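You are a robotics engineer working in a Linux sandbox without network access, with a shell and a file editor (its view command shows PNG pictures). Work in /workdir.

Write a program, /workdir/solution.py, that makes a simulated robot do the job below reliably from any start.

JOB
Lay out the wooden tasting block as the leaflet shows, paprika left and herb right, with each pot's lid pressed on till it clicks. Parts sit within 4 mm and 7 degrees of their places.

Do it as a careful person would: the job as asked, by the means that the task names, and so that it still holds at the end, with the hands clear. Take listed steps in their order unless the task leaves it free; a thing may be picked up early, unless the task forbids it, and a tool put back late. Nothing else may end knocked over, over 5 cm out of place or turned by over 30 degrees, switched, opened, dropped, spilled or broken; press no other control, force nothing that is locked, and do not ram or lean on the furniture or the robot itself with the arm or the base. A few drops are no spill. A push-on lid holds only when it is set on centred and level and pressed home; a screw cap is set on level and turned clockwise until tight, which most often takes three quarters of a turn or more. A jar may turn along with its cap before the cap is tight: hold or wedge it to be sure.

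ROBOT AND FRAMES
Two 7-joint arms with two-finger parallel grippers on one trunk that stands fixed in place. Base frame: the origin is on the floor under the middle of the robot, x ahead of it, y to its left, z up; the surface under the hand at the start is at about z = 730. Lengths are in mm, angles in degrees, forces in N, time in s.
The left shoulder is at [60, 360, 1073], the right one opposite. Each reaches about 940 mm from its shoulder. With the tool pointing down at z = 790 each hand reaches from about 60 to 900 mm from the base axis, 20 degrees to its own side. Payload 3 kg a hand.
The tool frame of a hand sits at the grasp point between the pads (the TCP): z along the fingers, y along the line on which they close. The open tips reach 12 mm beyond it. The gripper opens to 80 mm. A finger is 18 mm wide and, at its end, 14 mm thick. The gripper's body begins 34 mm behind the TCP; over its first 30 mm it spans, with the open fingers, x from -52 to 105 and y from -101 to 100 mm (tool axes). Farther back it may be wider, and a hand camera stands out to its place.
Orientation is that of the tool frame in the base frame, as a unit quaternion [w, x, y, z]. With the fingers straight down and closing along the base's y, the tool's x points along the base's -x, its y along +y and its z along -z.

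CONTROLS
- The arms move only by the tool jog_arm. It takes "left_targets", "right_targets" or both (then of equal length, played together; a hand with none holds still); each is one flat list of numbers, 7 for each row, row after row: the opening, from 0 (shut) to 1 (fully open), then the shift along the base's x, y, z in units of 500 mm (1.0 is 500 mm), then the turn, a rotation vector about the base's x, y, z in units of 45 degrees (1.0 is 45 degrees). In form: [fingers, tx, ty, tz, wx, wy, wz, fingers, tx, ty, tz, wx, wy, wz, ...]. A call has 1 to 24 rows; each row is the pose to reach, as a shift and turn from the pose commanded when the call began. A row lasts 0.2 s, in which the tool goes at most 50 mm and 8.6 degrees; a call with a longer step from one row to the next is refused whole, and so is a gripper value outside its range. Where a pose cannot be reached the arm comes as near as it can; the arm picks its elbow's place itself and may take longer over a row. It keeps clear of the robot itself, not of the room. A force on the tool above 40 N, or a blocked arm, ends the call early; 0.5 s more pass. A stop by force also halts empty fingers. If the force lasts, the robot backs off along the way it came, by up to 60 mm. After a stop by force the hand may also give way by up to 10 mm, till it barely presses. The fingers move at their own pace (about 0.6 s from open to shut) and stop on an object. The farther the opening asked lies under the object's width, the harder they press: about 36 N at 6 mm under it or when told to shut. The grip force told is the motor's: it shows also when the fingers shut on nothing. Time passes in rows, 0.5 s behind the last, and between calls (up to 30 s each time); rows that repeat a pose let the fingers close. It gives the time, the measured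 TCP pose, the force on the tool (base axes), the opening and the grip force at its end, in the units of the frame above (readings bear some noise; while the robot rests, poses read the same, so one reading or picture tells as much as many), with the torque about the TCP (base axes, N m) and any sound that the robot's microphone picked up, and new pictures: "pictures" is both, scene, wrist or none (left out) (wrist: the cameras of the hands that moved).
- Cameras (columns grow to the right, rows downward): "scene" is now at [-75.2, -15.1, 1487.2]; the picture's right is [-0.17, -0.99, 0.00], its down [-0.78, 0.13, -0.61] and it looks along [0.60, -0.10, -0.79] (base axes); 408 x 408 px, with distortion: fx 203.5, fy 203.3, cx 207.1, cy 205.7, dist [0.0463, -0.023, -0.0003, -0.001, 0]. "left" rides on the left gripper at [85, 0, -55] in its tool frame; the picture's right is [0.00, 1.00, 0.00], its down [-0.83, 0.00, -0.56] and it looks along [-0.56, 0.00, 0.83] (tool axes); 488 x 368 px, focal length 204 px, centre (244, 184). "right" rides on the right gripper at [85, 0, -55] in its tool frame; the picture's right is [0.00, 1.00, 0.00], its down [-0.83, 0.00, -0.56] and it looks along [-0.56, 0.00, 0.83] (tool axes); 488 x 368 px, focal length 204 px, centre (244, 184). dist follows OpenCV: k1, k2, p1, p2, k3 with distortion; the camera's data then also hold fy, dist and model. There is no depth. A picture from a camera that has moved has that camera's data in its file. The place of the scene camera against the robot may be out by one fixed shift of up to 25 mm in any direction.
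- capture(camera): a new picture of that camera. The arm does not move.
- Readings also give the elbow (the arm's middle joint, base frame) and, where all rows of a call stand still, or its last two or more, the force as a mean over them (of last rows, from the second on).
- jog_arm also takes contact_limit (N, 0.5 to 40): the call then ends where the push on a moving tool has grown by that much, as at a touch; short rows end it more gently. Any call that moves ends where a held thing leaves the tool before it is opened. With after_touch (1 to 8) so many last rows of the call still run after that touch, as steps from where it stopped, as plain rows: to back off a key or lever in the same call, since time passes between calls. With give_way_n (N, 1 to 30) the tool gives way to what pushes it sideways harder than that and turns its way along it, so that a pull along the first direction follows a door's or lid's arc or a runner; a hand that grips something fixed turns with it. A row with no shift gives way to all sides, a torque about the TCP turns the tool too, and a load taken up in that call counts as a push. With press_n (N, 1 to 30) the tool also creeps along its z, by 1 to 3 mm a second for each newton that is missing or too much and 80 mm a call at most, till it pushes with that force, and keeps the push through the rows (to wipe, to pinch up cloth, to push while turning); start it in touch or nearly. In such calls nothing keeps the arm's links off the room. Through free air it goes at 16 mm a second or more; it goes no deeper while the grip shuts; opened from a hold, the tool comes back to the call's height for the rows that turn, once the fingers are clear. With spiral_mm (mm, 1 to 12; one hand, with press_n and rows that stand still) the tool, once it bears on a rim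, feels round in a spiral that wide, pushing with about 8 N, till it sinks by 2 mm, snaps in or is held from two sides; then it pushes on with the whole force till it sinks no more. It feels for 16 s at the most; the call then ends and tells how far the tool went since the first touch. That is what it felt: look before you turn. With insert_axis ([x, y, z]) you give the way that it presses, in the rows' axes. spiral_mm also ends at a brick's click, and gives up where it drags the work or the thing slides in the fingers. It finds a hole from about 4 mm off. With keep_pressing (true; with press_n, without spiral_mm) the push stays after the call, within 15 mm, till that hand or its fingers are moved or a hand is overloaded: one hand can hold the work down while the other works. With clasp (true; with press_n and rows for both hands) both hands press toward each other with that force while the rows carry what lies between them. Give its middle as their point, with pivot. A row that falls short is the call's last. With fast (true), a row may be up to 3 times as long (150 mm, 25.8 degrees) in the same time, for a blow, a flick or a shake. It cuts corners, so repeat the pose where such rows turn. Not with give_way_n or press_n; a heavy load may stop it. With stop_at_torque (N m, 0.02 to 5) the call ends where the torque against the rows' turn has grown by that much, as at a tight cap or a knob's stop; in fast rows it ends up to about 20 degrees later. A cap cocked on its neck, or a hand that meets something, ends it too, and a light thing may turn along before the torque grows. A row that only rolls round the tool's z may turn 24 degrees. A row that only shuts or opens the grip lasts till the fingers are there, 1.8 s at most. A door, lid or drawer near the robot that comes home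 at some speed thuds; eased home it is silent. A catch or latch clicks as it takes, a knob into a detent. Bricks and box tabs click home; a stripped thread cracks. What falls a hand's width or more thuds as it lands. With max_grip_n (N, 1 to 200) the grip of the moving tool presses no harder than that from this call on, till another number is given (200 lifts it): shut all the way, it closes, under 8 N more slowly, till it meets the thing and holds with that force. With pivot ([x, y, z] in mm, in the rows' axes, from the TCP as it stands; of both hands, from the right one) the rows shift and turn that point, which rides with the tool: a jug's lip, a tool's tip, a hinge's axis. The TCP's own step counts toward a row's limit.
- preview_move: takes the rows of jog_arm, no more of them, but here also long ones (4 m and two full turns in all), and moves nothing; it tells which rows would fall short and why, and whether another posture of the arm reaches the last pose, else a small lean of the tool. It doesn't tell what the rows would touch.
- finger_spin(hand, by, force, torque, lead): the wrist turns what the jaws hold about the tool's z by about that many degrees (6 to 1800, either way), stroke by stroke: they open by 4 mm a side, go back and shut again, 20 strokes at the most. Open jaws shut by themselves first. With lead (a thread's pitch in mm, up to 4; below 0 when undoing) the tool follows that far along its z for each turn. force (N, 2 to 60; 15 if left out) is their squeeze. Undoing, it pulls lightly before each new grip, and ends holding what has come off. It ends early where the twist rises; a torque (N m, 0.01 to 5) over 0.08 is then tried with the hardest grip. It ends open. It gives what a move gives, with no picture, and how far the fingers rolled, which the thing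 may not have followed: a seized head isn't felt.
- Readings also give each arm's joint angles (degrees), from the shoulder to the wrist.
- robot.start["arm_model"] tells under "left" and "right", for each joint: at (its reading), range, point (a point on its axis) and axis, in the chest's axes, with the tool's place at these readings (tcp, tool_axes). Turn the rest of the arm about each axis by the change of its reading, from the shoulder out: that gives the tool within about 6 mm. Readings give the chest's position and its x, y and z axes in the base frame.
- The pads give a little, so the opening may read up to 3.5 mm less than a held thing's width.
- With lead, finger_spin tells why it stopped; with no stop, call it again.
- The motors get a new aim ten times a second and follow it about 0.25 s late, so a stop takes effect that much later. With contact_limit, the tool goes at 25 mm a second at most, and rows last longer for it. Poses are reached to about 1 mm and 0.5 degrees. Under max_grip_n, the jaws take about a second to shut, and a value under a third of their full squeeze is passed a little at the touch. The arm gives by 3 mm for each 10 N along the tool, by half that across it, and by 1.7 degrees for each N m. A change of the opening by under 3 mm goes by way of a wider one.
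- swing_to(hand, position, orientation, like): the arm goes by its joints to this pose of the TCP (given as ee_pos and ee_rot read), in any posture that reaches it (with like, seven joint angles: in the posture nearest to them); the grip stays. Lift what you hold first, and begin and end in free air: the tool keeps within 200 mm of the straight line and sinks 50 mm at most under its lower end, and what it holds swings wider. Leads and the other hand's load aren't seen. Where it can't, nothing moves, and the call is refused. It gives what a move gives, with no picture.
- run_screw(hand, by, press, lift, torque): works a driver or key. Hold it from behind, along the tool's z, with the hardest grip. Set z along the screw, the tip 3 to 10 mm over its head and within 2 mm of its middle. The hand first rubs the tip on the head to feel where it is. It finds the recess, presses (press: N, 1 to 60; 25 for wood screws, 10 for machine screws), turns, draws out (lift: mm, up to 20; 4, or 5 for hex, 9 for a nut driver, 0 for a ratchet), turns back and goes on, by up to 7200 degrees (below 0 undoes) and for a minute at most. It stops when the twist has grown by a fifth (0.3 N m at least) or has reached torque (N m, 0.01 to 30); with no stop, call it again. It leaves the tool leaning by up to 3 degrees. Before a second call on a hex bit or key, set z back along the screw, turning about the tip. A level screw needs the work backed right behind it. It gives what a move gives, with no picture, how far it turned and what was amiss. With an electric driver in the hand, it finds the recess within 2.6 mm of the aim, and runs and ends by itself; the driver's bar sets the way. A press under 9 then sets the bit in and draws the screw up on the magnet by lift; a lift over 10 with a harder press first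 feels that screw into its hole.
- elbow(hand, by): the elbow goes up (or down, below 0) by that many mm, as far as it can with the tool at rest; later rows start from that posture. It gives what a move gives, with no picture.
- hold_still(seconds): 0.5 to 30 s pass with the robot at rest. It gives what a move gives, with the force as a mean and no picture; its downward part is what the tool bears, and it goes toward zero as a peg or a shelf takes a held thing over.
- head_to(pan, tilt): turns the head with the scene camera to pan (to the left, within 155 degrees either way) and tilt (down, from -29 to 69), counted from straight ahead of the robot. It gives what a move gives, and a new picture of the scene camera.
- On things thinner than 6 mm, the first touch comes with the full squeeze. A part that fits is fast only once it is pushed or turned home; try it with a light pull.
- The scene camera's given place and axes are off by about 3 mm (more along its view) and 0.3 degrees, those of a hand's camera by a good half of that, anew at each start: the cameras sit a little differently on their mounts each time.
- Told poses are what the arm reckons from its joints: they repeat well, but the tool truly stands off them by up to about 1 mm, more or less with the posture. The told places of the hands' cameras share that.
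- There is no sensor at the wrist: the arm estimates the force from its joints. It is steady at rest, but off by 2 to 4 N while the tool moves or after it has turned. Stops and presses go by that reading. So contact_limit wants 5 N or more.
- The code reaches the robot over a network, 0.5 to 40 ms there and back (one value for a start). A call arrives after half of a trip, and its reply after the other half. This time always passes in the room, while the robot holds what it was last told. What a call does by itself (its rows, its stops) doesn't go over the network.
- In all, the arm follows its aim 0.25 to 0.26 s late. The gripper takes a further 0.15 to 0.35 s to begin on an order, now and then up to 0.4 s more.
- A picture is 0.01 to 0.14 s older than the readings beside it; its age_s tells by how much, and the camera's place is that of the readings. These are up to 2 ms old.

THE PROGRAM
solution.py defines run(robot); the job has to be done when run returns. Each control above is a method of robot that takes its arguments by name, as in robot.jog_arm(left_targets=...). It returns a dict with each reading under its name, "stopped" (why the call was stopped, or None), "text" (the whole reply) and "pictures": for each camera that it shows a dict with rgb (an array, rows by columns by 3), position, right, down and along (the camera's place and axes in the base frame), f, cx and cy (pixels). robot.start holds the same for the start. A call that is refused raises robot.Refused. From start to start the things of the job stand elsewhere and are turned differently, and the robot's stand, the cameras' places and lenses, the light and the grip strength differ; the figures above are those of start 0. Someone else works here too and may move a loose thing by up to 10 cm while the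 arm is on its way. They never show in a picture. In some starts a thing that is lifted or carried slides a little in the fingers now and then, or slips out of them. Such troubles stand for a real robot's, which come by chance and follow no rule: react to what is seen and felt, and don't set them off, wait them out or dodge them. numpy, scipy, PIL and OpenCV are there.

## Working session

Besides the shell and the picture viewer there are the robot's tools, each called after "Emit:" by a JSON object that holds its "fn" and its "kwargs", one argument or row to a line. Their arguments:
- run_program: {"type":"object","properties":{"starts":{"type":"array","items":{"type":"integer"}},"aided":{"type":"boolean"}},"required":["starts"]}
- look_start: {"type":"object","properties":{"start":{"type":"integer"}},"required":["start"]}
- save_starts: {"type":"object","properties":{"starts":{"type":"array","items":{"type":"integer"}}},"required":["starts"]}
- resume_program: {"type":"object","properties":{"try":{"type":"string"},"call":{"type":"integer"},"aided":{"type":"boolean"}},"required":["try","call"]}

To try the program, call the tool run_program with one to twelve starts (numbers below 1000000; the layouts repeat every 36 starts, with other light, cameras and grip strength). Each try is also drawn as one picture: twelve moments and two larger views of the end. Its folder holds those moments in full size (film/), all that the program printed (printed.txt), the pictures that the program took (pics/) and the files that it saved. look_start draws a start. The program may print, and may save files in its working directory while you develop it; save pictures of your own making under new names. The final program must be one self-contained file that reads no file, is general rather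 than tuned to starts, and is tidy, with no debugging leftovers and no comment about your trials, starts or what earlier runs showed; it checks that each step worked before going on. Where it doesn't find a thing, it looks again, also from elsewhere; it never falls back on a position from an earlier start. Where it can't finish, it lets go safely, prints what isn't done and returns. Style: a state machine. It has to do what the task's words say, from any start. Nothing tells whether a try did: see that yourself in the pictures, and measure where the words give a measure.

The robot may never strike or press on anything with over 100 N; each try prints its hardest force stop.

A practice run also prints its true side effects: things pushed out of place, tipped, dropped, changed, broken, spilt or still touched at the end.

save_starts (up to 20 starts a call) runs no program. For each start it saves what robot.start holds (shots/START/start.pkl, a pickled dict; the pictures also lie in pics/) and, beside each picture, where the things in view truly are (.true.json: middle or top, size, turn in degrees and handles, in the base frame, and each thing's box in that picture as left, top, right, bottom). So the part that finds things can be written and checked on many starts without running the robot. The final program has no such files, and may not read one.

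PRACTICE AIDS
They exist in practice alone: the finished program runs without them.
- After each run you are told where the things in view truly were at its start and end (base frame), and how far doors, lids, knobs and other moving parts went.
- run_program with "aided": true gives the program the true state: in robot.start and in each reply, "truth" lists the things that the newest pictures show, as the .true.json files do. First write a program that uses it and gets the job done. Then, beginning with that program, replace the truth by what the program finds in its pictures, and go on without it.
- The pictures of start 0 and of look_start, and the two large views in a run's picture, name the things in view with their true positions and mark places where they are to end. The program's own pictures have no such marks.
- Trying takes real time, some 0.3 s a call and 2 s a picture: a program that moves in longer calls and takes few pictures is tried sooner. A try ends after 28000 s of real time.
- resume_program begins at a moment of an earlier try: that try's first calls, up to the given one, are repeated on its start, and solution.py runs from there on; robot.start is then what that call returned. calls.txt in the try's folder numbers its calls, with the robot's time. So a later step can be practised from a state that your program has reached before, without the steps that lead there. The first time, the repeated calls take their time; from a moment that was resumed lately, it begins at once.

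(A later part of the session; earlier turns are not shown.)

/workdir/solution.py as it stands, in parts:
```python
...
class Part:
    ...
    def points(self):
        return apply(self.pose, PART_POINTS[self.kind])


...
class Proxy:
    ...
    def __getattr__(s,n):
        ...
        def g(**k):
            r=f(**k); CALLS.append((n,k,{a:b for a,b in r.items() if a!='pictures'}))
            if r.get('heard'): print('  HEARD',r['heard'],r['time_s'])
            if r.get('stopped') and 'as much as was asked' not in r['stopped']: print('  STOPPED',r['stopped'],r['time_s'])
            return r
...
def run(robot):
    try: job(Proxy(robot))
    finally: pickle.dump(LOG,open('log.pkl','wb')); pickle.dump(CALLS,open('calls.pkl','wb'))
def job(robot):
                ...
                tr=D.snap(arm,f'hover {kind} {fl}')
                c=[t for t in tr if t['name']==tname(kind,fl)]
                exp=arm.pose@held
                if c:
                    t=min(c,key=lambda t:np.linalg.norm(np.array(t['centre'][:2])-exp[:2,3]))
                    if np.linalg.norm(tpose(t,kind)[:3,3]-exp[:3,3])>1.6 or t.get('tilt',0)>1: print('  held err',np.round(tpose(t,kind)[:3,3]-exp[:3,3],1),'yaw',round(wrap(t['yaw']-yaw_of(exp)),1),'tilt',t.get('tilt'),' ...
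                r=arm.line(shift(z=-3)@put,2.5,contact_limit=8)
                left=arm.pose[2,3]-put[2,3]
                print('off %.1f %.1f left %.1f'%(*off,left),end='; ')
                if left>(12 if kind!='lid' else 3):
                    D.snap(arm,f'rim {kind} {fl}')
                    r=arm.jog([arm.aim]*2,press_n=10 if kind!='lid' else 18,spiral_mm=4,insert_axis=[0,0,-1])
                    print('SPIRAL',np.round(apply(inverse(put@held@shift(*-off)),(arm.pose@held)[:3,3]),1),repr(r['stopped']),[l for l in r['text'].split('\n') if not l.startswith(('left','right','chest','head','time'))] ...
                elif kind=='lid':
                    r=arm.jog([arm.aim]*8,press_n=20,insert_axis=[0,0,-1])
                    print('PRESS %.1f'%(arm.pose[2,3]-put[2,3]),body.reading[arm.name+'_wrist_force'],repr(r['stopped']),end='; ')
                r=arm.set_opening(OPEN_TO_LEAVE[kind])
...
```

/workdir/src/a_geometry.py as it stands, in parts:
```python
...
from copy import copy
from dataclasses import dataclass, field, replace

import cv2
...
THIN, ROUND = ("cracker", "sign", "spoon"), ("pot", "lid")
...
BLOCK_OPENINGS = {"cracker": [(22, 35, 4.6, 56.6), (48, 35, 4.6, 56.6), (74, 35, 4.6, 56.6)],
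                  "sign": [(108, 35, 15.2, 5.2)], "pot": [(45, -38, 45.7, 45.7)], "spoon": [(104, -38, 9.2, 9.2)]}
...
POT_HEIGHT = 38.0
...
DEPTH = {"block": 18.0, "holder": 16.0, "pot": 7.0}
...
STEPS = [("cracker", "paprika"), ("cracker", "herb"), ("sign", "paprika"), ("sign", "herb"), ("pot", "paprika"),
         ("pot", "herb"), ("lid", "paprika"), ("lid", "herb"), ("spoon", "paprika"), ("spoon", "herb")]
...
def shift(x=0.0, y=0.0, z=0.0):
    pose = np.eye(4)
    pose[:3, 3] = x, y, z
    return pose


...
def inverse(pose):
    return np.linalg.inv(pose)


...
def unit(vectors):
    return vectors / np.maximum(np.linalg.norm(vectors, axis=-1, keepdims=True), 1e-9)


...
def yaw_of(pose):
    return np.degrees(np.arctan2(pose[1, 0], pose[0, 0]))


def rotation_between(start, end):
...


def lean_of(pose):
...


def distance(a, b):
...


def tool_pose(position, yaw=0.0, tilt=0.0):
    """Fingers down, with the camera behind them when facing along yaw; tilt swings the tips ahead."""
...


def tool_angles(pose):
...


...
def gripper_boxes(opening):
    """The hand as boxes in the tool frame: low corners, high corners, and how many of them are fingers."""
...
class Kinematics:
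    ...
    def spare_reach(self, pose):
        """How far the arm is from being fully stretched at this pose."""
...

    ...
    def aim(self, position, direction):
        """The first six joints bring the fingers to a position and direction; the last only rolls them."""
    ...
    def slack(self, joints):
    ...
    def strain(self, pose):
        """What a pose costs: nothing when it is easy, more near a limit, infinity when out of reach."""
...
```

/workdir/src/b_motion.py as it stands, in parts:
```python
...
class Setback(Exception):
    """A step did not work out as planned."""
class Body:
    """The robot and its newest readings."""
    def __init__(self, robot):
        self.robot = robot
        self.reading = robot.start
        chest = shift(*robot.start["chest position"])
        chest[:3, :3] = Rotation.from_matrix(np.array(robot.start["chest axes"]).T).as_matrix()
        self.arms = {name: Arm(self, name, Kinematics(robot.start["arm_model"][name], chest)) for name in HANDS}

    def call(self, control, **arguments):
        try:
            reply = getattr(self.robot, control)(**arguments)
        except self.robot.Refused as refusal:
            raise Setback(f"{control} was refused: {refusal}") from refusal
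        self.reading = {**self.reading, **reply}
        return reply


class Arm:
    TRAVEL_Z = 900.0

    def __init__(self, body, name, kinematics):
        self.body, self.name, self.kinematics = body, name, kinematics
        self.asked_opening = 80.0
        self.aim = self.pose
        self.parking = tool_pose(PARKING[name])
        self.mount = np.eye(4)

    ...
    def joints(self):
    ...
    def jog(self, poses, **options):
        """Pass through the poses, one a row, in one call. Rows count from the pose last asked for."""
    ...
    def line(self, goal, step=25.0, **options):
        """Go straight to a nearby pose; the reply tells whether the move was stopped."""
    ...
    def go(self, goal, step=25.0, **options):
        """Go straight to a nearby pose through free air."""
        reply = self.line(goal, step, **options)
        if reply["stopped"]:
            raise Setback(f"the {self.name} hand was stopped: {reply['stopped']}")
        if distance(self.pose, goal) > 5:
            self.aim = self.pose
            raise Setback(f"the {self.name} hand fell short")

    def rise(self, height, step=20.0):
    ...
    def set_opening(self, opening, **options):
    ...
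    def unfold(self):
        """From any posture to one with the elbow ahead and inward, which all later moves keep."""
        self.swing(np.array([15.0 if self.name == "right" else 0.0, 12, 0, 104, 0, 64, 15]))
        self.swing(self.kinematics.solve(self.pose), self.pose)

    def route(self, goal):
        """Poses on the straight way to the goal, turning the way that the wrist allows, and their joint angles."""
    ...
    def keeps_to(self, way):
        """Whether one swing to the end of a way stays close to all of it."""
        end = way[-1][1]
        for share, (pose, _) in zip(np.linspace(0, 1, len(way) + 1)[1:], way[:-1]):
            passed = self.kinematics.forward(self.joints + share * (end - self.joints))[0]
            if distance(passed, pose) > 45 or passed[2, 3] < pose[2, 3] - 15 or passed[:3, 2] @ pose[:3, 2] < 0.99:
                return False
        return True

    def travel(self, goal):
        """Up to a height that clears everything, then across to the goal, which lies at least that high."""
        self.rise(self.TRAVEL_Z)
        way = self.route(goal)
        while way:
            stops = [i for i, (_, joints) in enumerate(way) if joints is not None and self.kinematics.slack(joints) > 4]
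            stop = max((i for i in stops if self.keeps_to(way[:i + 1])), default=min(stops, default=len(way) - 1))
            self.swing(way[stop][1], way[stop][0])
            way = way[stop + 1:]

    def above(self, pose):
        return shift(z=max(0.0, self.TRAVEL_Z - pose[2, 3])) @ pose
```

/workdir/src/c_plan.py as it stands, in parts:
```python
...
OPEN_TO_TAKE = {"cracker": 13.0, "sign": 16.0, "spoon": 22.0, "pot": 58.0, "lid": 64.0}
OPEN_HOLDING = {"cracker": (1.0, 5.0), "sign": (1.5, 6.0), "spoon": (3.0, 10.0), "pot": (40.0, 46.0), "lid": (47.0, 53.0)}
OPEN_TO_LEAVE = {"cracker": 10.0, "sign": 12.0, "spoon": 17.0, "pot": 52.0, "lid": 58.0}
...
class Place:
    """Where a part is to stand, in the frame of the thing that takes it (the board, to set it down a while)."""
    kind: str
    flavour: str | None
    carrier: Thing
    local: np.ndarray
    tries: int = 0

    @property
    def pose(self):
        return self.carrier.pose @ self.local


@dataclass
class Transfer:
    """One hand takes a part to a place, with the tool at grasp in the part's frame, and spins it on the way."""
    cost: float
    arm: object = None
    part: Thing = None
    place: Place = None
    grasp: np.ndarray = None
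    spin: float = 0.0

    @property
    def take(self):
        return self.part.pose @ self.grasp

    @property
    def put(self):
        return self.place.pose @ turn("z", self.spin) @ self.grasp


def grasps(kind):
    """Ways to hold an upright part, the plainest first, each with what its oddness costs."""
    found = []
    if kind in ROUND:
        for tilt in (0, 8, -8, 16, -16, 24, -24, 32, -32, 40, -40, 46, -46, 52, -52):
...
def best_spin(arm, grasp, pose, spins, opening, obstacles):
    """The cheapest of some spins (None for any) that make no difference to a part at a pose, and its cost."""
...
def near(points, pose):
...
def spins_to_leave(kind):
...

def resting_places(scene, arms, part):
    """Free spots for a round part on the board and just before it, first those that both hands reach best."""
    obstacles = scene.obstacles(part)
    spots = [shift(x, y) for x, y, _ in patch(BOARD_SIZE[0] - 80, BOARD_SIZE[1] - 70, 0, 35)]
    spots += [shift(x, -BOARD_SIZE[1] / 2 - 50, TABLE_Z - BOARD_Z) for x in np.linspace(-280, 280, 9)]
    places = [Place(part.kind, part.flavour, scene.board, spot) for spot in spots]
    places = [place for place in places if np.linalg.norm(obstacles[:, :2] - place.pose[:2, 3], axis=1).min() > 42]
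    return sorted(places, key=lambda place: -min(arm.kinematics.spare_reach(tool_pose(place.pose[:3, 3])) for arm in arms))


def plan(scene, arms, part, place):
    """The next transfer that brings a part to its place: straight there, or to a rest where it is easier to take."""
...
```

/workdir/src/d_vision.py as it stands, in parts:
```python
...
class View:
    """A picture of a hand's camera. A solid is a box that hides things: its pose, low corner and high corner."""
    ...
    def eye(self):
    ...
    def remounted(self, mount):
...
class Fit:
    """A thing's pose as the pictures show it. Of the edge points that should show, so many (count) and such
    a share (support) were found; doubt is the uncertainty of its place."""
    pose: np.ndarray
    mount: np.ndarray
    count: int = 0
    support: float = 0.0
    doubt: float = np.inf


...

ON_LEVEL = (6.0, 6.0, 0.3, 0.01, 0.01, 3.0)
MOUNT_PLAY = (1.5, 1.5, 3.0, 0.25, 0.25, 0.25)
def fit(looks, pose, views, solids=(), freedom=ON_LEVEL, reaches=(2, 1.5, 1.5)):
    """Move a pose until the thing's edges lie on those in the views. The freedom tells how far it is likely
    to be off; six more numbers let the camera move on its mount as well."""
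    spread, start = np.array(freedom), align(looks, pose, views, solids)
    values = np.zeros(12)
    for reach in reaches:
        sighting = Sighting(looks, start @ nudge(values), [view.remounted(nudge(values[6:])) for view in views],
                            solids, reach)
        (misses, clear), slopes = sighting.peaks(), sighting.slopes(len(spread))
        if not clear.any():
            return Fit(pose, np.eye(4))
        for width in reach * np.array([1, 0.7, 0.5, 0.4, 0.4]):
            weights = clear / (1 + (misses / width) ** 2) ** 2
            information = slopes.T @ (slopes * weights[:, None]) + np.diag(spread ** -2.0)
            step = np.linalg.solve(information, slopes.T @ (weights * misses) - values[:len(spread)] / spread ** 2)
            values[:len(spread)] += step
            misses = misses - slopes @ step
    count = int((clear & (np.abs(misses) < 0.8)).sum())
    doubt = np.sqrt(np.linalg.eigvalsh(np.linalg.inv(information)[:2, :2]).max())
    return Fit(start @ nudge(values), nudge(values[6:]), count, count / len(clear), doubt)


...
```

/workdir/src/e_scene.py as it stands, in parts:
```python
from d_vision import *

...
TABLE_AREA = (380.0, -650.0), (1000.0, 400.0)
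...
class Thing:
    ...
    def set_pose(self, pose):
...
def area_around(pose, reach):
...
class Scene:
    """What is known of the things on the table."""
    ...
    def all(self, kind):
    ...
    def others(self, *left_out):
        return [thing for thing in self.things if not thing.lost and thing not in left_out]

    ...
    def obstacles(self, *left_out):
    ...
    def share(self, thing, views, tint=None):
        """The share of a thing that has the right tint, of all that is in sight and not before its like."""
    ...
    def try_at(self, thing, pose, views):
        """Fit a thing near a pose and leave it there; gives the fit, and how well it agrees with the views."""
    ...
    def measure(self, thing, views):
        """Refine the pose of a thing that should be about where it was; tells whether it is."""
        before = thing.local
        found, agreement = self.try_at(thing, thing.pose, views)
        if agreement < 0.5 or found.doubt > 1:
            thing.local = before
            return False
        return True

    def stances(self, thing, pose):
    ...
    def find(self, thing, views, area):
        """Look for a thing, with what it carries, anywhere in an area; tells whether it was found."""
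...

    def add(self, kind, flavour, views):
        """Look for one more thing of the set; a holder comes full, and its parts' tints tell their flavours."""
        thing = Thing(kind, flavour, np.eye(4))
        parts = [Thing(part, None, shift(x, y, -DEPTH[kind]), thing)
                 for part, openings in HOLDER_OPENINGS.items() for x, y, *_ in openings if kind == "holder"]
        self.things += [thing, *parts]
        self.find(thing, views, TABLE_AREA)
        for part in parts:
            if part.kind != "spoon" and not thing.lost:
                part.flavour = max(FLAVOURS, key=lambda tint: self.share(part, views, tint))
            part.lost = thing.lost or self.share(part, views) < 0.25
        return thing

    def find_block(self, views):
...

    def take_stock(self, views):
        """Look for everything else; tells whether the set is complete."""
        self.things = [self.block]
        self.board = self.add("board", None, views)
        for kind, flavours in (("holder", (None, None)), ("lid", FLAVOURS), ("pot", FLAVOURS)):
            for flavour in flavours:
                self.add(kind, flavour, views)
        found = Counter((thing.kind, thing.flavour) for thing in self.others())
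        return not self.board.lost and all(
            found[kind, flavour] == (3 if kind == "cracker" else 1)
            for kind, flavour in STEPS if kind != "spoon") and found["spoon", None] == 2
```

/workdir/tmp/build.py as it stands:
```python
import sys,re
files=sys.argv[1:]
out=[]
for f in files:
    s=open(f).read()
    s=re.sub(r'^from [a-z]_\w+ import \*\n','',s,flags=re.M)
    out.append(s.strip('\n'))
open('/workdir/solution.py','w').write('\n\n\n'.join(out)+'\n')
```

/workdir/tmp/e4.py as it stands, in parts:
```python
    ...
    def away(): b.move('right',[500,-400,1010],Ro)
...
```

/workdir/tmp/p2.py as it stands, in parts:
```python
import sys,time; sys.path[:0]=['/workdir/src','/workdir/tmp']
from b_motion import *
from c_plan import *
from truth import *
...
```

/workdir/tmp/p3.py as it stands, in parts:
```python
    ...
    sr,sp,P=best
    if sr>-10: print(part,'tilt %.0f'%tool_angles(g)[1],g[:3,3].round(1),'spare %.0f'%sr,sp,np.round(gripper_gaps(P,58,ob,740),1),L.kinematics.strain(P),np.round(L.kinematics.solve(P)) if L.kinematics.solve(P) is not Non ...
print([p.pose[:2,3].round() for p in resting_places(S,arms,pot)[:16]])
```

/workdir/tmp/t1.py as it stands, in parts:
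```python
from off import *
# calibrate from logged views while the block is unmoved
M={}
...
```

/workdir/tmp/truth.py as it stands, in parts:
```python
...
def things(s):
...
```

```bash
cd /workdir && python3 - <<'E'
def sub(p,*pairs):
    s=open(p).read()
    for a,b in pairs:
        assert s.count(a)==1,(p,a,s.count(a))
        s=s.replace(a,b)
    open(p,'w').write(s)
sub('src/a_geometry.py',("from dataclasses import dataclass, field, replace\n","from dataclasses import dataclass, replace\nfrom enum import Enum, auto\n"))
sub('src/b_motion.py',
('''        self.reading = robot.start
''','''        self.reading = robot.start
        self.clicks = 0
'''),
('''        self.reading = {**self.reading, **reply}
''','''        self.reading = {**self.reading, **reply}
        self.clicks += "snap" in str(reply.get("heard"))
'''),
("TRAVEL_Z = 900.0","TRAVEL_Z = 910.0"),
('''        reply = self.line(goal, step, **options)
        if reply["stopped"]:
            raise Setback(f"the {self.name} hand was stopped: {reply['stopped']}")
        if distance(self.pose, goal) > 5:
            self.aim = self.pose
            raise Setback(f"the {self.name} hand fell short")
''','''        for _ in range(2):
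            reply = self.line(goal, step, **options)
            if reply["stopped"]:
                raise Setback(f"the {self.name} hand was stopped: {reply['stopped']}")
            if distance(self.pose, goal) < 3:
                return
            self.aim = self.pose
        raise Setback(f"the {self.name} hand fell short")

    def touch(self, goal, force, step=2.5):
        """Go down to a pose, and a little beyond, till the hand bears on something; gives the height left."""
        reply = self.line(shift(z=-4 - 0.4 * (force - 8)) @ goal, step, contact_limit=force)
        if "left the tool" in (reply["stopped"] or ""):
            raise Setback(f"the {self.name} hand lost its hold")
        return self.pose[2, 3] - goal[2, 3]
'''),
('''which all later moves keep."""
''','''which all later moves keep."""
        x, y, z = self.aim[:3, 3]
        if abs(y) > 510:
            self.go(shift(480 - x, 300 * np.sign(y) - y, max(0.0, 960 - z)) @ self.aim)
'''),
("passed[2, 3] < pose[2, 3] - 15","passed[2, 3] < pose[2, 3] - 10"),
('''            stops = [i for i, (_, joints) in enumerate(way) if joints is not None and self.kinematics.slack(joints) > 4]
            stop = max((i for i in stops if self.keeps_to(way[:i + 1])), default=min(stops, default=len(way) - 1))
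''','''            stops = [i for i, (_, joints) in enumerate(way[:-1])
                     if joints is not None and self.kinematics.slack(joints) > 4 and joints[3] > 45] + [len(way) - 1]
            stop = max((i for i in stops if self.keeps_to(way[:i + 1])), default=stops[0])
'''),
('''        return shift(z=max(0.0, self.TRAVEL_Z - pose[2, 3])) @ pose
''','''        return shift(z=max(0.0, self.TRAVEL_Z - pose[2, 3])) @ pose

    def vantages(self, target, height=925.0):
        """Three poses at one point, as nearly over a target as the arm reaches, that see it from three sides."""
        ahead = target[:2, 3] - self.kinematics.shoulder[:2]
        bearing = np.degrees(np.arctan2(ahead[1], ahead[0]))
        for back in range(15, 600, 15):
            x, y = target[:2, 3] - back * unit(ahead)
            poses = [tool_pose((x, y, height), bearing + side) for side in (-65, 0, 65)]
            if all(self.kinematics.strain(pose) < 8 for pose in poses):
                return poses
        raise Setback(f"the {self.name} hand cannot look there")
'''))
sub('src/d_vision.py',
('''    a share (support) were found; doubt is the uncertainty of its place."""''','''    a share (support) were found, and such a share in the last view; doubt is the uncertainty of its place."""'''),
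('''    support: float = 0.0
''','''    support: float = 0.0
    last_support: float = 0.0
'''),
("ON_LEVEL = (6.0, 6.0, 0.3, 0.01, 0.01, 3.0)","ON_LEVEL = (6.0, 6.0, 0.01, 0.01, 0.01, 3.0)"),
('''    count = int((clear & (np.abs(misses) < 0.8)).sum())
''','''    met = clear & (np.abs(misses) < 0.8)
    last = met[len(met) - len(sighting.points[-1]):]
'''),
("count, count / len(clear), doubt)","met.sum(), met.mean(), last.sum() / max(len(last), 1), doubt)"))
sub('src/e_scene.py',
("from d_vision import *","from b_motion import *\nfrom d_vision import *"),
('''    @property
    def tint(self):''','''    def put_on(self, carrier, local):
        self.carrier, self.local = carrier, local

    @property
    def held(self):
        return isinstance(self.carrier, Arm)

    @property
    def tint(self):'''),
("if not thing.lost and thing not in left_out]","if not (thing.lost or thing.held or thing in left_out)]"),
('''        before = thing.local
        found, agreement = self.try_at(thing, thing.pose, views)
        if agreement < 0.5 or found.doubt > 1:
            thing.local = before
            return False
        return True
''','''        before = thing.pose
        for recent in (views, views[-1:])[:len(views)]:
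            found, agreement = self.try_at(thing, before, recent)
            if agreement > 0.5 and found.last_support > 0.5 and found.doubt < 1:
                return True
        thing.set_pose(before)
        return False

    def confirm(self, thing, views):
        """Whether a thing is where it is thought to be."""
        return self.share(thing, views) > 0.25 if thing.kind in THIN else self.measure(thing, views)
'''),
('''    def add(self, kind''','''    def find_again(self, thing, views, places, area):
        """Look for a lost thing at the places where it may be seated, and then anywhere in an area."""
        last = thing.pose
        for carrier, local in [(place.carrier, place.local) for place in places]:
            thing.put_on(carrier, local)
            if self.confirm(thing, views):
                thing.lost = False
                return True
        thing.put_on(None, last)
        return thing.kind not in THIN and self.find(thing, views, area)

    def add(self, kind'''))
sub('src/c_plan.py',
('''def resting_places(''','''def plan_onward(transfer, places, obstacles):
    """The way to the first of some places that a part reaches in the hand that holds it, or None."""
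    for place in places:
        cost, spin = best_spin(transfer.arm, transfer.grasp, place.pose, spins_to_leave(place.kind),
                               OPEN_TO_LEAVE[place.kind], near(obstacles, place.pose))
        if cost < np.inf:
            return replace(transfer, cost=cost, place=place, spin=spin)
    return None


def resting_places('''))
E
cat > src/f_job.py <<'E'
from c_plan import *


# ---------------------------------------------------------------------------------------------- the job

class State(Enum):
    WAKE = auto()
    SURVEY = auto()
    CALIBRATE = auto()
    TAKE_STOCK = auto()
    CHOOSE = auto()
    SEEK = auto()
    APPROACH = auto()
    GRASP = auto()
    CARRY = auto()
    INSERT = auto()
    PRESS_LID = auto()
    DIVERT = auto()
    RELEASE = auto()
    INSPECT = auto()
    RECOVER = auto()
    FINISH = auto()
    DONE = auto()


# Rounds of views over the whole table: the hand, and its place and yaw.
SURVEYS = [[("left", (620, 140, 1000), 0), ("right", (620, -130, 1000), 0), ("right", (620, -380, 1000), 0)],
           [("left", (580, 230, 980), -25), ("left", (620, 0, 980), 0), ("right", (620, -250, 980), 0),
            ("right", (580, -470, 980), 25)],
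           [("left", (520, 150, 1040), 10), ("left", (660, 60, 960), -30), ("right", (660, -260, 960), 30),
            ("right", (520, -350, 1040), -10)]]
# Offsets at which a part is tried over its opening, one after the other.
OFFSETS = [(0, 0), (0, 0), (0, 1.6), (0, -1.6), (1.4, 0), (-1.4, 0), (0, 3.2), (0, -3.2), (2.8, 0), (-2.8, 0)]
MOST_TRIES, MOST_SEARCHES, MOST_SETBACKS = 6, 3, 20


class Job:
    """The state machine. Each state is a method that takes one step, checks it and gives the next state."""

    def __init__(self, robot):
        self.body = Body(robot)
        self.arms = list(self.body.arms.values())
        self.scene = Scene()
        self.views, self.places = [], []
        self.transfer = None
        self.homes, self.clicked = {}, set()
        self.visits, self.searches = Counter(), Counter()

    def run(self):
        state = State.WAKE
        while state is not State.DONE:
            self.visits[state] += 1
            try:
                state = getattr(self, state.name.lower())()
            except Setback as setback:
                print(f"{state.name}: {setback}")
                state = State.RECOVER if self.visits[State.RECOVER] < MOST_SETBACKS + 5 else State.DONE
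        self.report()

    # ------------------------------------------------------------------------------------------ looking

    def use(self, arm):
        """Only one arm is over the table at a time."""
        for other in self.arms:
            if other is not arm and not other.parked:
                other.travel(other.parking)

    def look(self, arm):
        picture = self.body.call("capture", camera=arm.name)["pictures"][arm.name]
        low, high, fingers = gripper_boxes(arm.opening)
        solids = [(arm.pose, a - 1, b + 1) for a, b in zip(low[:fingers + 1], high[:fingers + 1])]
        return View(picture, arm, solids + (self.held.solids if self.held else []))

    def look_from(self, stations):
        views = []
        for arm, pose in stations:
            self.use(arm)
            arm.travel(pose)
            views.append(self.look(arm))
        return views

    def look_around(self, thing, arm=None):
        """Three views of a thing, from the hand that holds a part, or else from the nearer one."""
        nearer = max(self.arms, key=lambda arm: arm.kinematics.spare_reach(tool_pose(thing.pose[:3, 3])) - 60 * arm.parked)
        arm = self.held.carrier if self.held else arm or nearer
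        return self.look_from([(arm, pose) for pose in arm.vantages(thing.pose)])

    def look_over_table(self, round_number):
        stations = [(self.body.arms[name], tool_pose(position, yaw, -15))
                    for name, position, yaw in SURVEYS[round_number % len(SURVEYS)]]
        return self.look_from([(arm, pose) for arm, pose in stations if not self.held or arm is self.held.carrier])

    # ------------------------------------------------------------------------------------------ what is where

    @property
    def held(self):
        return next((thing for thing in self.scene.things if thing.held), None)

    def occupant(self, place):
        return next((part for part in self.scene.others() if part.kind == place.kind
                     and part.carrier is place.carrier and distance(part.pose, place.pose) < 4), None)

    def is_done(self, place):
        part = self.occupant(place)
        return part is not None and (part.kind != "lid" or part in self.clicked)

    def spare_parts(self, place):
        placed = [self.occupant(other) for other in self.places if self.is_done(other)]
        return [part for part in self.scene.others(*placed) if place.takes(part)]

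    def missing(self):
        return [thing for thing in self.scene.things if thing.lost and self.searches[thing] < MOST_SEARCHES]

    # ------------------------------------------------------------------------------------------ getting ready

    def wake(self):
        for arm in self.arms:
            arm.set_opening(80.0)
            arm.unfold()
            arm.travel(arm.parking)
        return State.SURVEY

    def survey(self):
        if self.visits[State.SURVEY] > 2 * len(SURVEYS):
            return State.FINISH
        self.views = self.look_over_table(self.visits[State.SURVEY] - 1)
        return State.CALIBRATE if self.scene.find_block(self.views) else State.SURVEY

    def calibrate(self):
        """Find how each hand's camera sits on its mount, from the block's edges seen from three sides."""
        block = self.scene.block
        for arm in reversed(self.arms):
            views = self.look_around(block, arm)
            found = fit(block.looks, block.pose, views, (), ON_LEVEL + MOUNT_PLAY, reaches=(6, 4, 3, 1.5, 1.5))
            if found.support < 0.6:
                return State.SURVEY
            block.set_pose(found.pose)
            arm.mount = arm.mount @ found.mount
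            self.views = [view.remounted(found.mount) if view.arm is arm else view for view in self.views]
        return State.TAKE_STOCK

    def take_stock(self):
        if not self.scene.take_stock(self.views):
            return State.SURVEY
        self.places = leaflet_places(self.scene)
        self.homes = {part: Place(part.kind, part.flavour, part.carrier, part.local)
                      for part in self.scene.things if part.carrier}
        return State.CHOOSE

    # ------------------------------------------------------------------------------------------ one part

    def choose(self):
        """Plan for the leaflet's first place that is still open."""
        if self.missing():
            return State.SEEK
        for place in self.places:
            ready = place.carrier.carrier is not None if place.kind == "lid" else True
            if ready and not (self.is_done(place) or place.carrier.lost or place.tries >= MOST_TRIES):
                place.tries += 1
                plans = [plan(self.scene, self.arms, part, place) for part in self.spare_parts(place)]
                self.transfer = min(plans, key=lambda transfer: transfer.cost, default=Transfer(np.inf))
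                if self.transfer.arm:
                    return State.APPROACH
                place.tries = MOST_TRIES
        return State.INSPECT

    def seek(self):
        """Look for a lost thing near where it was, and then all over the table."""
        thing = self.missing()[0]
        self.searches[thing] += 1
        seats = [place for place in [self.homes.get(thing), *self.places]
                 if place and place.takes(thing) and not self.occupant(place)]
        views = self.look_around(thing)
        if not self.scene.find_again(thing, views, seats, area_around(thing.pose, 150)):
            views += self.look_over_table(self.searches[thing] - 1)
            self.scene.find_again(thing, views, seats, TABLE_AREA)
        if not thing.lost:
            self.searches[thing] -= 0.75
        return State.SEEK if self.missing() else State.DIVERT if self.held else State.CHOOSE

    def watch(self, arm, goal, height, things):
        """Come down to a height over a goal, measuring some things on the way; tells whether they kept still."""
        poses, views = [thing.pose for thing in things], []
        arm.travel(arm.above(goal()))
        for lower in (False, True):
            if lower:
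                arm.go(shift(z=height) @ goal(), 15)
            views.append(self.look(arm))
            for thing, pose in zip(things, poses):
                thing.lost = not self.scene.measure(thing, views)
                if thing.lost or distance(thing.pose, pose) > 6 or (
                        thing.kind not in ROUND and np.linalg.norm(rotation_between(thing.pose, pose)) > 3):
                    return False
        return True

    def approach(self):
        arm, part = self.transfer.arm, self.transfer.part
        self.use(arm)
        arm.set_opening(OPEN_TO_TAKE[part.kind])
        anchor = part.carrier if part.kind in THIN else part
        return State.GRASP if self.watch(arm, lambda: self.transfer.take, 45, [anchor]) else State.CHOOSE

    def grasp(self):
        arm, part = self.transfer.arm, self.transfer.part
        part.lost = True
        arm.go(shift(z=30) @ self.transfer.take, 8)
        arm.go(self.transfer.take, 4, contact_limit=8)
        arm.set_opening(0.0)
        if not holds(arm, part):
            raise Setback(f"the fingers did not close on the {part}")
        part.lost = False
        part.put_on(arm, inverse(self.transfer.grasp))
        arm.go(shift(z=25) @ arm.aim, 8)
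        arm.rise(arm.TRAVEL_Z)
        return State.CARRY

    def carry(self):
        arm, place = self.transfer.arm, self.transfer.place
        targets = {"pot": [self.scene.block, place.carrier], "board": []}.get(place.carrier.kind, [place.carrier])
        steady = self.watch(arm, lambda: self.transfer.put, place.depth + 14, targets)
        if not holds(arm, self.transfer.part):
            raise Setback(f"the {self.transfer.part} slipped out")
        if not steady:
            return State.SEEK if self.missing() else State.DIVERT
        return State.PRESS_LID if place.carrier.kind == "pot" else State.INSERT

    def insert(self):
        """Lower the part till it bears. If that is on the rim, lift it and try a little to the side."""
        arm, place = self.transfer.arm, self.transfer.place
        lift = place.depth + 8
        for number, offset in enumerate(OFFSETS if place.depth else OFFSETS[:1]):
            if number == 1:
                self.scene.measure(place.carrier, [self.look(arm)])
            put = place.pose @ shift(*offset) @ inverse(place.pose) @ self.transfer.put
            arm.go(shift(z=lift) @ put, 6)
            left = arm.touch(put, 8)
            if left < 11.5:
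                return State.RELEASE
            lift = left + 5
            arm.go(shift(z=lift) @ put, 4)
        place.tries += 2
        raise Setback(f"the {self.transfer.part} did not go in")

    def press_lid(self):
        """Set the lid on, let it find the rim if it sits high, and press harder and harder till it clicks."""
        arm, put, clicks = self.transfer.arm, self.transfer.put, self.body.clicks
        arm.go(shift(z=self.transfer.place.depth + 8) @ put, 6)
        if arm.touch(put, 8) > 3 and self.body.clicks == clicks:
            arm.jog([arm.aim] * 2, press_n=18, spiral_mm=4, insert_axis=[0, 0, -1])
        for force in (16, 22, 30):
            if self.body.clicks == clicks:
                arm.touch(arm.pose, force, step=1.0)
        if self.body.clicks == clicks:
            raise Setback(f"the {self.transfer.part} did not click")
        self.clicked.add(self.transfer.part)
        return State.RELEASE

    def divert(self):
        """Plan anew with a part in the hand: on to its place, else back home, else down on the board."""
        part, goal = self.held, self.transfer.place
        goal.tries += 1
        places = [goal, self.homes.get(part), *resting_places(self.scene, [self.transfer.arm], part)]
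        usable = [place for place in places if place and place.tries < MOST_TRIES and not place.carrier.lost]
        transfer = plan_onward(self.transfer, usable, self.scene.obstacles())
        if transfer is None:
            return State.FINISH
        self.transfer = transfer
        return State.CARRY

    def release(self):
        arm, part, place = self.transfer.arm, self.transfer.part, self.transfer.place
        arm.set_opening(OPEN_TO_LEAVE[part.kind])
        part.put_on(*((place.carrier, place.local) if place.depth else (None, place.pose)))
        arm.go(shift(z=45) @ arm.aim, 10)
        views = [self.look(arm)]
        if place.depth:
            self.scene.measure(place.carrier.carrier or place.carrier, views)
        part.lost = not self.scene.confirm(part, views)
        arm.rise(arm.TRAVEL_Z)
        return State.CHOOSE

    # ------------------------------------------------------------------------------------------ ending

    def recover(self):
        """After a setback: take the hand out of the way, and carry on from what it holds."""
        if not self.places:
            return State.WAKE if self.visits[State.RECOVER] < 4 else State.FINISH
        part = self.held
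        if part and not holds(part.carrier, part):
            part.put_on(None, part.pose)
            part.lost = True
        for arm in self.arms:
            if arm.aim[2, 3] < arm.TRAVEL_Z - 3:
                if not part and arm.asked_opening == 0:
                    arm.set_opening(OPEN_TO_TAKE[self.transfer.part.kind])
                arm.rise(arm.TRAVEL_Z, 10)
        if self.visits[State.RECOVER] > MOST_SETBACKS:
            return State.FINISH
        return State.DIVERT if self.held else State.CHOOSE

    def inspect(self):
        """Look the block over from three sides; whatever is not in its place is sought and put there."""
        if self.visits[State.INSPECT] > 3:
            return State.FINISH
        block = self.scene.block
        views = self.look_around(block)
        block.lost = not self.scene.measure(block, views)
        parts = [part for part in map(self.occupant, self.places) if part and not block.lost]
        for part in parts:
            covered = any(other.carrier is part for other in parts)
            part.lost = not (covered or self.scene.confirm(part, views))
        return State.CHOOSE if self.missing() else State.FINISH

    def finish(self):
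        """Set down what is still in a hand, and take both hands away."""
        part = self.held
        if part:
            arm = part.carrier
            for _ in range(3):
                if arm.line(shift(z=-65) @ arm.aim, 4, contact_limit=8)["stopped"]:
                    break
            arm.set_opening(OPEN_TO_LEAVE[part.kind])
            part.put_on(None, part.pose)
        for arm in self.arms:
            if not arm.parked:
                arm.travel(arm.parking)
        return State.DONE

    def report(self):
        undone = Counter(f"{place.flavour} {place.kind}" for place in self.places if not self.is_done(place))
        if not self.places:
            print("Not done: the set was not found complete, so nothing was laid out.")
        elif undone:
            print("Not done:", ", ".join(f"{count} x {name}" for name, count in undone.items()))
        else:
            print("Done: every part is in its place, and both lids clicked.")


def holds(arm, part):
    low, high = OPEN_HOLDING[part.kind]
    return low < arm.opening < high


def run(robot):
    Job(robot).run()
E
python3 - <<'E'
def sub(p,*pairs):
    s=open(p).read()
    for a,b in pairs:
        assert s.count(a)==1,(p,a,s.count(a))
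        s=s.replace(a,b)
    open(p,'w').write(s)
sub('/workdir/src/c_plan.py',
('''        return self.carrier.pose @ self.local


@dataclass
class Transfer''','''        return self.carrier.pose @ self.local

    @property
    def depth(self):
        return DEPTH.get(self.carrier.kind, 0.0)

    def takes(self, part):
        return part.kind == self.kind and part.flavour in (self.flavour, None)


def leaflet_places(scene):
    """The places of all parts, in the leaflet's order."""
    places = []
    for kind, flavour in STEPS:
        if kind == "lid":
            pot = next(pot for pot in scene.all("pot") if pot.flavour == flavour)
            places.append(Place(kind, flavour, pot, shift(z=POT_HEIGHT - DEPTH["pot"])))
        else:
            side = -1 if flavour == "paprika" else 1
            places += [Place(kind, flavour, scene.block, shift(side * x, y, -DEPTH["block"]))
                       for x, y, *_ in BLOCK_OPENINGS[kind]]
    return places


@dataclass
class Transfer'''))
E
cat > tmp/dev.py <<'E'
import pickle, time, traceback
LOG, CALLS, NOTES = [], [], []
CUR = {'state': '', 'job': None}
def note(*a):
    j = CUR['job']
    NOTES.append('%6.1f #%d ' % (j.body.reading['time_s'], len(CALLS)) + ' '.join(str(x) for x in a))
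def fmt(p):
    return '(%.1f %.1f %.1f y%.1f l%.1f)' % (*p[:3, 3], yaw_of(p), lean_of(p))
class Proxy:
    def __init__(s, r): s._r = r; s.start = r.start; s.Refused = r.Refused
    def __getattr__(s, n):
        f = getattr(s._r, n)
        def g(**k):
            r = f(**k); CALLS.append((n, k, {a: b for a, b in r.items() if a not in ('pictures', 'truth')}))
            if n == 'capture':
                P = dict(r['pictures'][k['camera']]); j = CUR['job']
                P['tag'] = CUR['state']; P['truth'] = r.get('truth'); P['t'] = j.body.reading['time_s']; P['call'] = len(CALLS)
                if k['camera'] != 'scene':
                    arm = j.body.arms[k['camera']]
                    P['ee'] = arm.pose[:3, 3]; P['R'] = arm.pose[:3, :3]; P['opening'] = arm.opening; P['hand'] = arm.name; P['mount'] = arm.mount
                    P['things'] = [(t.kind, t.flavour, t.pose, t.lost, t.held, j.scene.things.index(t.carrier) if t.carrier in j.scene.things else None) for t in j.scene.things]
                LOG.append(P)
            if r.get('heard'): note('  HEARD', r['heard'])
            if r.get('stopped') and 'as much as was asked' not in r['stopped']: note('  STOPPED', r['stopped'])
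            return r
        return g
def _wrap_state(name):
    f = getattr(Job, name)
    def g(self):
        t = self.transfer
        CUR['state'] = name + (' %s' % t.part if t and t.part and name not in ('choose', 'inspect', 'seek', 'finish') else '')
        note(CUR['state'].upper(), 'pic', len(LOG))
        try: r = f(self)
        except Setback as e:
            note('  SETBACK', e); raise
        if name in ('choose', 'divert') and r.name in ('APPROACH', 'CARRY'):
            t = self.transfer
            note('  plan', t.part, t.arm.name, 'cost %.0f' % t.cost, 'tilt %.0f' % tool_angles(t.take)[1], 'from', fmt(t.part.pose), 'to', t.place.carrier, fmt(t.place.pose), 'spin %.0f' % t.spin)
        if name == 'calibrate':
            for a in self.arms: note('  mount', a.name, np.round(a.mount[:3, 3], 2), np.round(rotation_between(np.eye(4), a.mount), 2))
        if name in ('take_stock', 'seek'):
            for t in self.scene.things:
                if t.carrier is None or t.lost: note('   ', t, fmt(t.pose), 'LOST' * t.lost)
        return r
    setattr(Job, name, g)
for _s in State:
    if _s.name != 'DONE': _wrap_state(_s.name.lower())
_try_at = Scene.try_at
def _ta(self, thing, pose, views):
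    r = _try_at(self, thing, pose, views)
    if not CUR['state'].startswith(('survey', 'take_stock')):
        d = inverse(pose) @ r[0].pose
        note('    fit', thing, len(views), 'n%d s%.2f l%.2f d%.2f a%.2f' % (r[0].count, r[0].support, r[0].last_support, r[0].doubt, r[1]), 'move %.1f %.1f %.2f' % (d[0, 3], d[1, 3], yaw_of(d)), fmt(r[0].pose))
    return r
Scene.try_at = _ta
_confirm = Scene.confirm
def _cf(self, thing, views):
    r = _confirm(self, thing, views)
    if thing.kind in THIN: note('    confirm', thing, r, '%.2f' % self.share(thing, views))
    return r
Scene.confirm = _cf
_touch = Arm.touch
def _tc(self, goal, force, step=2.5):
    r = _touch(self, goal, force, step); note('    touch', force, 'left %.1f' % r, 'op', self.opening); return r
Arm.touch = _tc
def run(robot):
    t0 = time.process_time()
    job = Job(Proxy(robot)); CUR['job'] = job
    try: job.run()
    except Exception:
        print(traceback.format_exc()[-900:])
    finally:
        note('END cpu %.0f' % (time.process_time() - t0))
        open('notes.txt', 'w').write('\n'.join(NOTES) + '\n')
        pickle.dump(LOG, open('log.pkl', 'wb')); pickle.dump(CALLS, open('calls.pkl', 'wb'))
E
cat > tmp/mk.sh <<'E'
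cd /workdir && python3 tmp/build.py src/a_geometry.py src/b_motion.py src/d_vision.py src/e_scene.py src/c_plan.py src/f_job.py $1 && python3 -c "import solution" && wc -l solution.py; rm -rf /workdir/__pycache__
E
sh tmp/mk.sh tmp/dev.py; df -h /workdir | tail -1; du -sh runs
```

```text
1512 solution.py
/dev/vda        252G  2.9G   79G   4% /
1.3G	runs
```

Emit:
{"fn": "run_program", "kwargs": {
  "starts": [216,217,219]
}}

```text
start 216: the program ran to its end; ended at 56 s after 36 calls; force stops 0; side effects: none; picture: runs/014_start216/film.png
truly, at the start (base frame, mm): tasting block middle [630.0, -197.0, 752.0], turned -143.0 degrees; paprika cracker middle [625.0, -393.0, 777.0], turned -90.0 degrees; paprika cracker middle [625.0, 79.0, 777.0], turned -90.0 degrees; paprika cracker middle [625.0, -449.0, 777.0], turned -90.0 degrees; paprika dip pot middle [833.0, -109.0, 759.0], turned 61.0 degrees; tasting spoon middle [607.0, -27.0, 785.0], turned -90.0 degrees; paprika sign middle [643.0, -494.0, 776.0], turned -90.0 degrees; herb cracker middle [625.0, 107.0, 777.0], turned -90.0 degrees; herb cracker middle [625.0, -421.0, 777.0], turned -90.0 degrees; herb cracker middle [625.0, 51.0, 777.0], turned -90.0 degrees; herb dip pot middle [759.0, -515.0, 759.0], turned -117.0 degrees; tasting spoon middle [607.0, -527.0, 785.0], turned -90.0 degrees; herb sign middle [643.0, 6.0, 776.0], turned -90.0 degrees; orange pot lid middle [837.0, -534.0, 746.0], turned -167.0 degrees; green pot lid middle [778.0, 41.0, 746.0], turned 125.0 degrees; slotted holder middle [625.0, 40.0, 750.0], turned -90.0 degrees
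truly, at the end (base frame, mm): tasting block middle [630.0, -197.0, 752.0], turned -143.0 degrees; paprika cracker middle [625.0, -393.0, 777.0], turned -90.0 degrees; paprika cracker middle [625.0, 79.0, 777.0], turned -90.0 degrees; paprika cracker middle [625.0, -449.0, 777.0], turned -90.0 degrees; paprika dip pot middle [833.0, -109.0, 759.0], turned 61.0 degrees; tasting spoon middle [607.0, -27.0, 785.0], turned -90.0 degrees; paprika sign middle [643.0, -494.0, 776.0], turned -90.0 degrees; herb cracker middle [625.0, 107.0, 777.0], turned -90.0 degrees; herb cracker middle [625.0, -421.0, 777.0], turned -90.0 degrees; herb cracker middle [625.0, 51.0, 777.0], turned -90.0 degrees; herb dip pot middle [759.0, -515.0, 759.0], turned -117.0 degrees; tasting spoon middle [607.0, -527.0, 785.0], turned -90.0 degrees; herb sign middle [643.0, 6.0, 776.0], turned -90.0 degrees; orange pot lid middle [837.0, -534.0, 746.0], turned -167.0 degrees; green pot lid middle [778.0, 41.0, 746.0], turned 125.0 degrees; white prep board middle [700.0, -210.0, 735.0], turned -90.0 degrees
Traceback (most recent call last):
  File "solution.py", line 1506, in run
    try: job.run()
         ~~~~~~~^^
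  File "solution.py", line 1144, in run
    state = getattr(self, state.name.lower())()
  File "solution.py", line 1480, in g
    if t.carrier is None or t.lost: note('   ', t, fmt(t.pose), 'LOST' * t.lost)
                                                                ~~~~~~~^~~~~~~~
TypeError: can't multiply sequence by non-int of type 'numpy.bool'

start 217: the program ran to its end; ended at 59 s after 37 calls; force stops 0; side effects: none; picture: runs/014_start217/film.png
truly, at the start (base frame, mm): tasting block middle [628.0, -119.0, 752.0], turned -37.0 degrees; paprika cracker middle [675.0, -293.0, 777.0], turned -90.0 degrees; paprika cracker middle [675.0, 179.0, 777.0], turned -90.0 degrees; paprika cracker middle [675.0, -349.0, 777.0], turned -90.0 degrees; paprika dip pot middle [878.0, 118.0, 759.0], turned -97.0 degrees; tasting spoon middle [657.0, 73.0, 785.0], turned -90.0 degrees; paprika sign middle [693.0, -394.0, 776.0], turned -90.0 degrees; herb cracker middle [675.0, 207.0, 777.0], turned -90.0 degrees; herb cracker middle [675.0, -321.0, 777.0], turned -90.0 degrees; herb cracker middle [675.0, 151.0, 777.0], turned -90.0 degrees; herb dip pot middle [877.0, -288.0, 759.0], turned -136.0 degrees; tasting spoon middle [657.0, -427.0, 785.0], turned -90.0 degrees; herb sign middle [693.0, 106.0, 776.0], turned -90.0 degrees; orange pot lid middle [796.0, -426.0, 746.0], turned 14.0 degrees; green pot lid middle [820.0, 243.0, 746.0], turned 132.0 degrees; slotted holder middle [675.0, -360.0, 750.0], turned -90.0 degrees
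truly, at the end (base frame, mm): tasting block middle [628.0, -119.0, 752.0], turned -37.0 degrees; paprika cracker middle [675.0, -293.0, 777.0], turned -90.0 degrees; paprika cracker middle [675.0, 179.0, 777.0], turned -90.0 degrees; paprika cracker middle [675.0, -349.0, 777.0], turned -90.0 degrees; paprika dip pot middle [878.0, 118.0, 759.0], turned -97.0 degrees; tasting spoon middle [657.0, 73.0, 785.0], turned -90.0 degrees; paprika sign middle [693.0, -394.0, 776.0], turned -90.0 degrees; herb cracker middle [675.0, 207.0, 777.0], turned -90.0 degrees; herb cracker middle [675.0, -321.0, 777.0], turned -90.0 degrees; herb cracker middle [675.0, 151.0, 777.0], turned -90.0 degrees; herb dip pot middle [877.0, -288.0, 759.0], turned -136.0 degrees; tasting spoon middle [657.0, -427.0, 785.0], turned -90.0 degrees; herb sign middle [693.0, 106.0, 776.0], turned -90.0 degrees; orange pot lid middle [796.0, -426.0, 746.0], turned 14.0 degrees; white prep board middle [750.0, -110.0, 735.0], turned -90.0 degrees; slotted holder middle [675.0, 140.0, 750.0], turned -90.0 degrees
Traceback (most recent call last):
  File "solution.py", line 1506, in run
    try: job.run()
         ~~~~~~~^^
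  File "solution.py", line 1144, in run
    state = getattr(self, state.name.lower())()
  File "solution.py", line 1480, in g
    if t.carrier is None or t.lost: note('   ', t, fmt(t.pose), 'LOST' * t.lost)
                                                                ~~~~~~~^~~~~~~~
TypeError: can't multiply sequence by non-int of type 'numpy.bool'

start 219: the program ran to its end; ended at 52 s after 35 calls; force stops 0; side effects: none; picture: runs/014_start219/film.png
truly, at the start (base frame, mm): tasting block middle [562.0, -146.0, 752.0], turned 17.0 degrees; paprika cracker middle [565.0, -329.0, 777.0], turned -90.0 degrees; paprika cracker middle [569.0, 143.0, 777.0], turned -90.0 degrees; paprika cracker middle [565.0, -385.0, 777.0], turned -90.0 degrees; paprika dip pot middle [743.0, 38.0, 759.0], turned -103.0 degrees; tasting spoon middle [550.0, 37.0, 785.0], turned -90.0 degrees; paprika sign middle [583.0, -430.0, 776.0], turned -90.0 degrees; herb cracker middle [569.0, 171.0, 777.0], turned -90.0 degrees; herb cracker middle [565.0, -357.0, 777.0], turned -90.0 degrees; herb cracker middle [569.0, 115.0, 777.0], turned -90.0 degrees; herb dip pot middle [662.0, -328.0, 759.0], turned -117.0 degrees; tasting spoon middle [546.0, -462.0, 785.0], turned -90.0 degrees; herb sign middle [586.0, 70.0, 776.0], turned -90.0 degrees; orange pot lid middle [776.0, -461.0, 746.0], turned -165.0 degrees; green pot lid middle [769.0, 158.0, 746.0], turned 97.0 degrees; slotted holder middle [569.0, 104.0, 750.0], turned -90.0 degrees
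truly, at the end (base frame, mm): tasting block middle [562.0, -146.0, 752.0], turned 17.0 degrees; paprika cracker middle [565.0, -329.0, 777.0], turned -90.0 degrees; paprika cracker middle [569.0, 143.0, 777.0], turned -90.0 degrees; paprika cracker middle [565.0, -385.0, 777.0], turned -90.0 degrees; paprika dip pot middle [743.0, 38.0, 759.0], turned -103.0 degrees; tasting spoon middle [550.0, 37.0, 785.0], turned -90.0 degrees; paprika sign middle [583.0, -430.0, 776.0], turned -90.0 degrees; herb cracker middle [569.0, 171.0, 777.0], turned -90.0 degrees; herb cracker middle [565.0, -357.0, 777.0], turned -90.0 degrees; herb cracker middle [569.0, 115.0, 777.0], turned -90.0 degrees; herb dip pot middle [662.0, -328.0, 759.0], turned -117.0 degrees; tasting spoon middle [546.0, -462.0, 785.0], turned -90.0 degrees; herb sign middle [586.0, 70.0, 776.0], turned -90.0 degrees; orange pot lid middle [776.0, -461.0, 746.0], turned -165.0 degrees; green pot lid middle [769.0, 158.0, 746.0], turned 97.0 degrees; white prep board middle [642.0, -146.0, 735.0], turned -90.0 degrees
Traceback (most recent call last):
  File "solution.py", line 1506, in run
    try: job.run()
         ~~~~~~~^^
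  File "solution.py", line 1144, in run
    state = getattr(self, state.name.lower())()
  File "solution.py", line 1480, in g
    if t.carrier is None or t.lost: note('   ', t, fmt(t.pose), 'LOST' * t.lost)
                                                                ~~~~~~~^~~~~~~~
TypeError: can't multiply sequence by non-int of type 'numpy.bool'
```

```bash
cd /workdir && sed -i "s/'LOST' \* t.lost/'LOST' * bool(t.lost)/" tmp/dev.py && sh tmp/mk.sh tmp/dev.py && cat runs/014_start216/notes.txt
```

```text
1512 solution.py
   0.0 #0 WAKE pic 0
  17.7 #10 SURVEY pic 0
  31.7 #20 CALIBRATE pic 3
  56.3 #36   mount left [-0.7  -1.16 -1.78] [-0.2   0.04  0.06]
  56.3 #36   mount right [0.22 0.78 0.41] [-0.13  0.08  0.04]
  56.3 #36 TAKE_STOCK pic 9
  56.3 #36 END cpu 13
```

Emit:
{"fn": "run_program", "kwargs": {
  "starts": [216]
}}

```text
start 216: the program ran to its end; ended at 514 s after 360 calls; force stops 0; side effects: none; picture: runs/015_start216/film.png
truly, at the start (base frame, mm): tasting block middle [630.0, -197.0, 752.0], turned -143.0 degrees; paprika cracker middle [625.0, -393.0, 777.0], turned -90.0 degrees; paprika cracker middle [625.0, 79.0, 777.0], turned -90.0 degrees; paprika cracker middle [625.0, -449.0, 777.0], turned -90.0 degrees; paprika dip pot middle [833.0, -109.0, 759.0], turned 61.0 degrees; tasting spoon middle [607.0, -27.0, 785.0], turned -90.0 degrees; paprika sign middle [643.0, -494.0, 776.0], turned -90.0 degrees; herb cracker middle [625.0, 107.0, 777.0], turned -90.0 degrees; herb cracker middle [625.0, -421.0, 777.0], turned -90.0 degrees; herb cracker middle [625.0, 51.0, 777.0], turned -90.0 degrees; herb dip pot middle [759.0, -515.0, 759.0], turned -117.0 degrees; tasting spoon middle [607.0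, -527.0, 785.0], turned -90.0 degrees; herb sign middle [643.0, 6.0, 776.0], turned -90.0 degrees; orange pot lid middle [837.0, -534.0, 746.0], turned -167.0 degrees; green pot lid middle [778.0, 41.0, 746.0], turned 125.0 degrees; slotted holder middle [625.0, 40.0, 750.0], turned -90.0 degrees
truly, at the end (base frame, mm): tasting block middle [630.0, -197.0, 752.0], turned -143.0 degrees; paprika cracker middle [669.0, -212.0, 779.0], turned -143.0 degrees; paprika cracker middle [710.0, -181.0, 779.0], turned -143.0 degrees; paprika cracker middle [688.0, -197.0, 780.0], turned -143.0 degrees; paprika dip pot middle [643.0, -139.0, 765.0], turned 34.0 degrees; tasting spoon middle [690.0, -104.0, 787.0], turned -143.0 degrees; paprika sign middle [737.0, -160.0, 778.0], turned -143.0 degrees; herb cracker middle [633.0, -238.0, 779.0], turned -143.0 degrees; herb cracker middle [613.0, -253.0, 779.0], turned -143.0 degrees; herb cracker middle [590.0, -270.0, 780.0], turned -143.0 degrees; herb dip pot middle [571.0, -193.0, 765.0], turned 19.0 degrees; tasting spoon middle [523.0, -229.0, 787.0], turned -143.0 degrees; herb sign middle [564.0, -290.0, 778.0], turned -143.0 degrees; orange pot lid middle [643.0, -139.0, 783.0], turned 167.0 degrees; green pot lid middle [571.0, -193.0, 783.0], turned 101.0 degrees; slotted holder middle [625.0, -460.0, 750.0], turned -90.0 degrees
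Done: every part is in its place, and both lids clicked.
```

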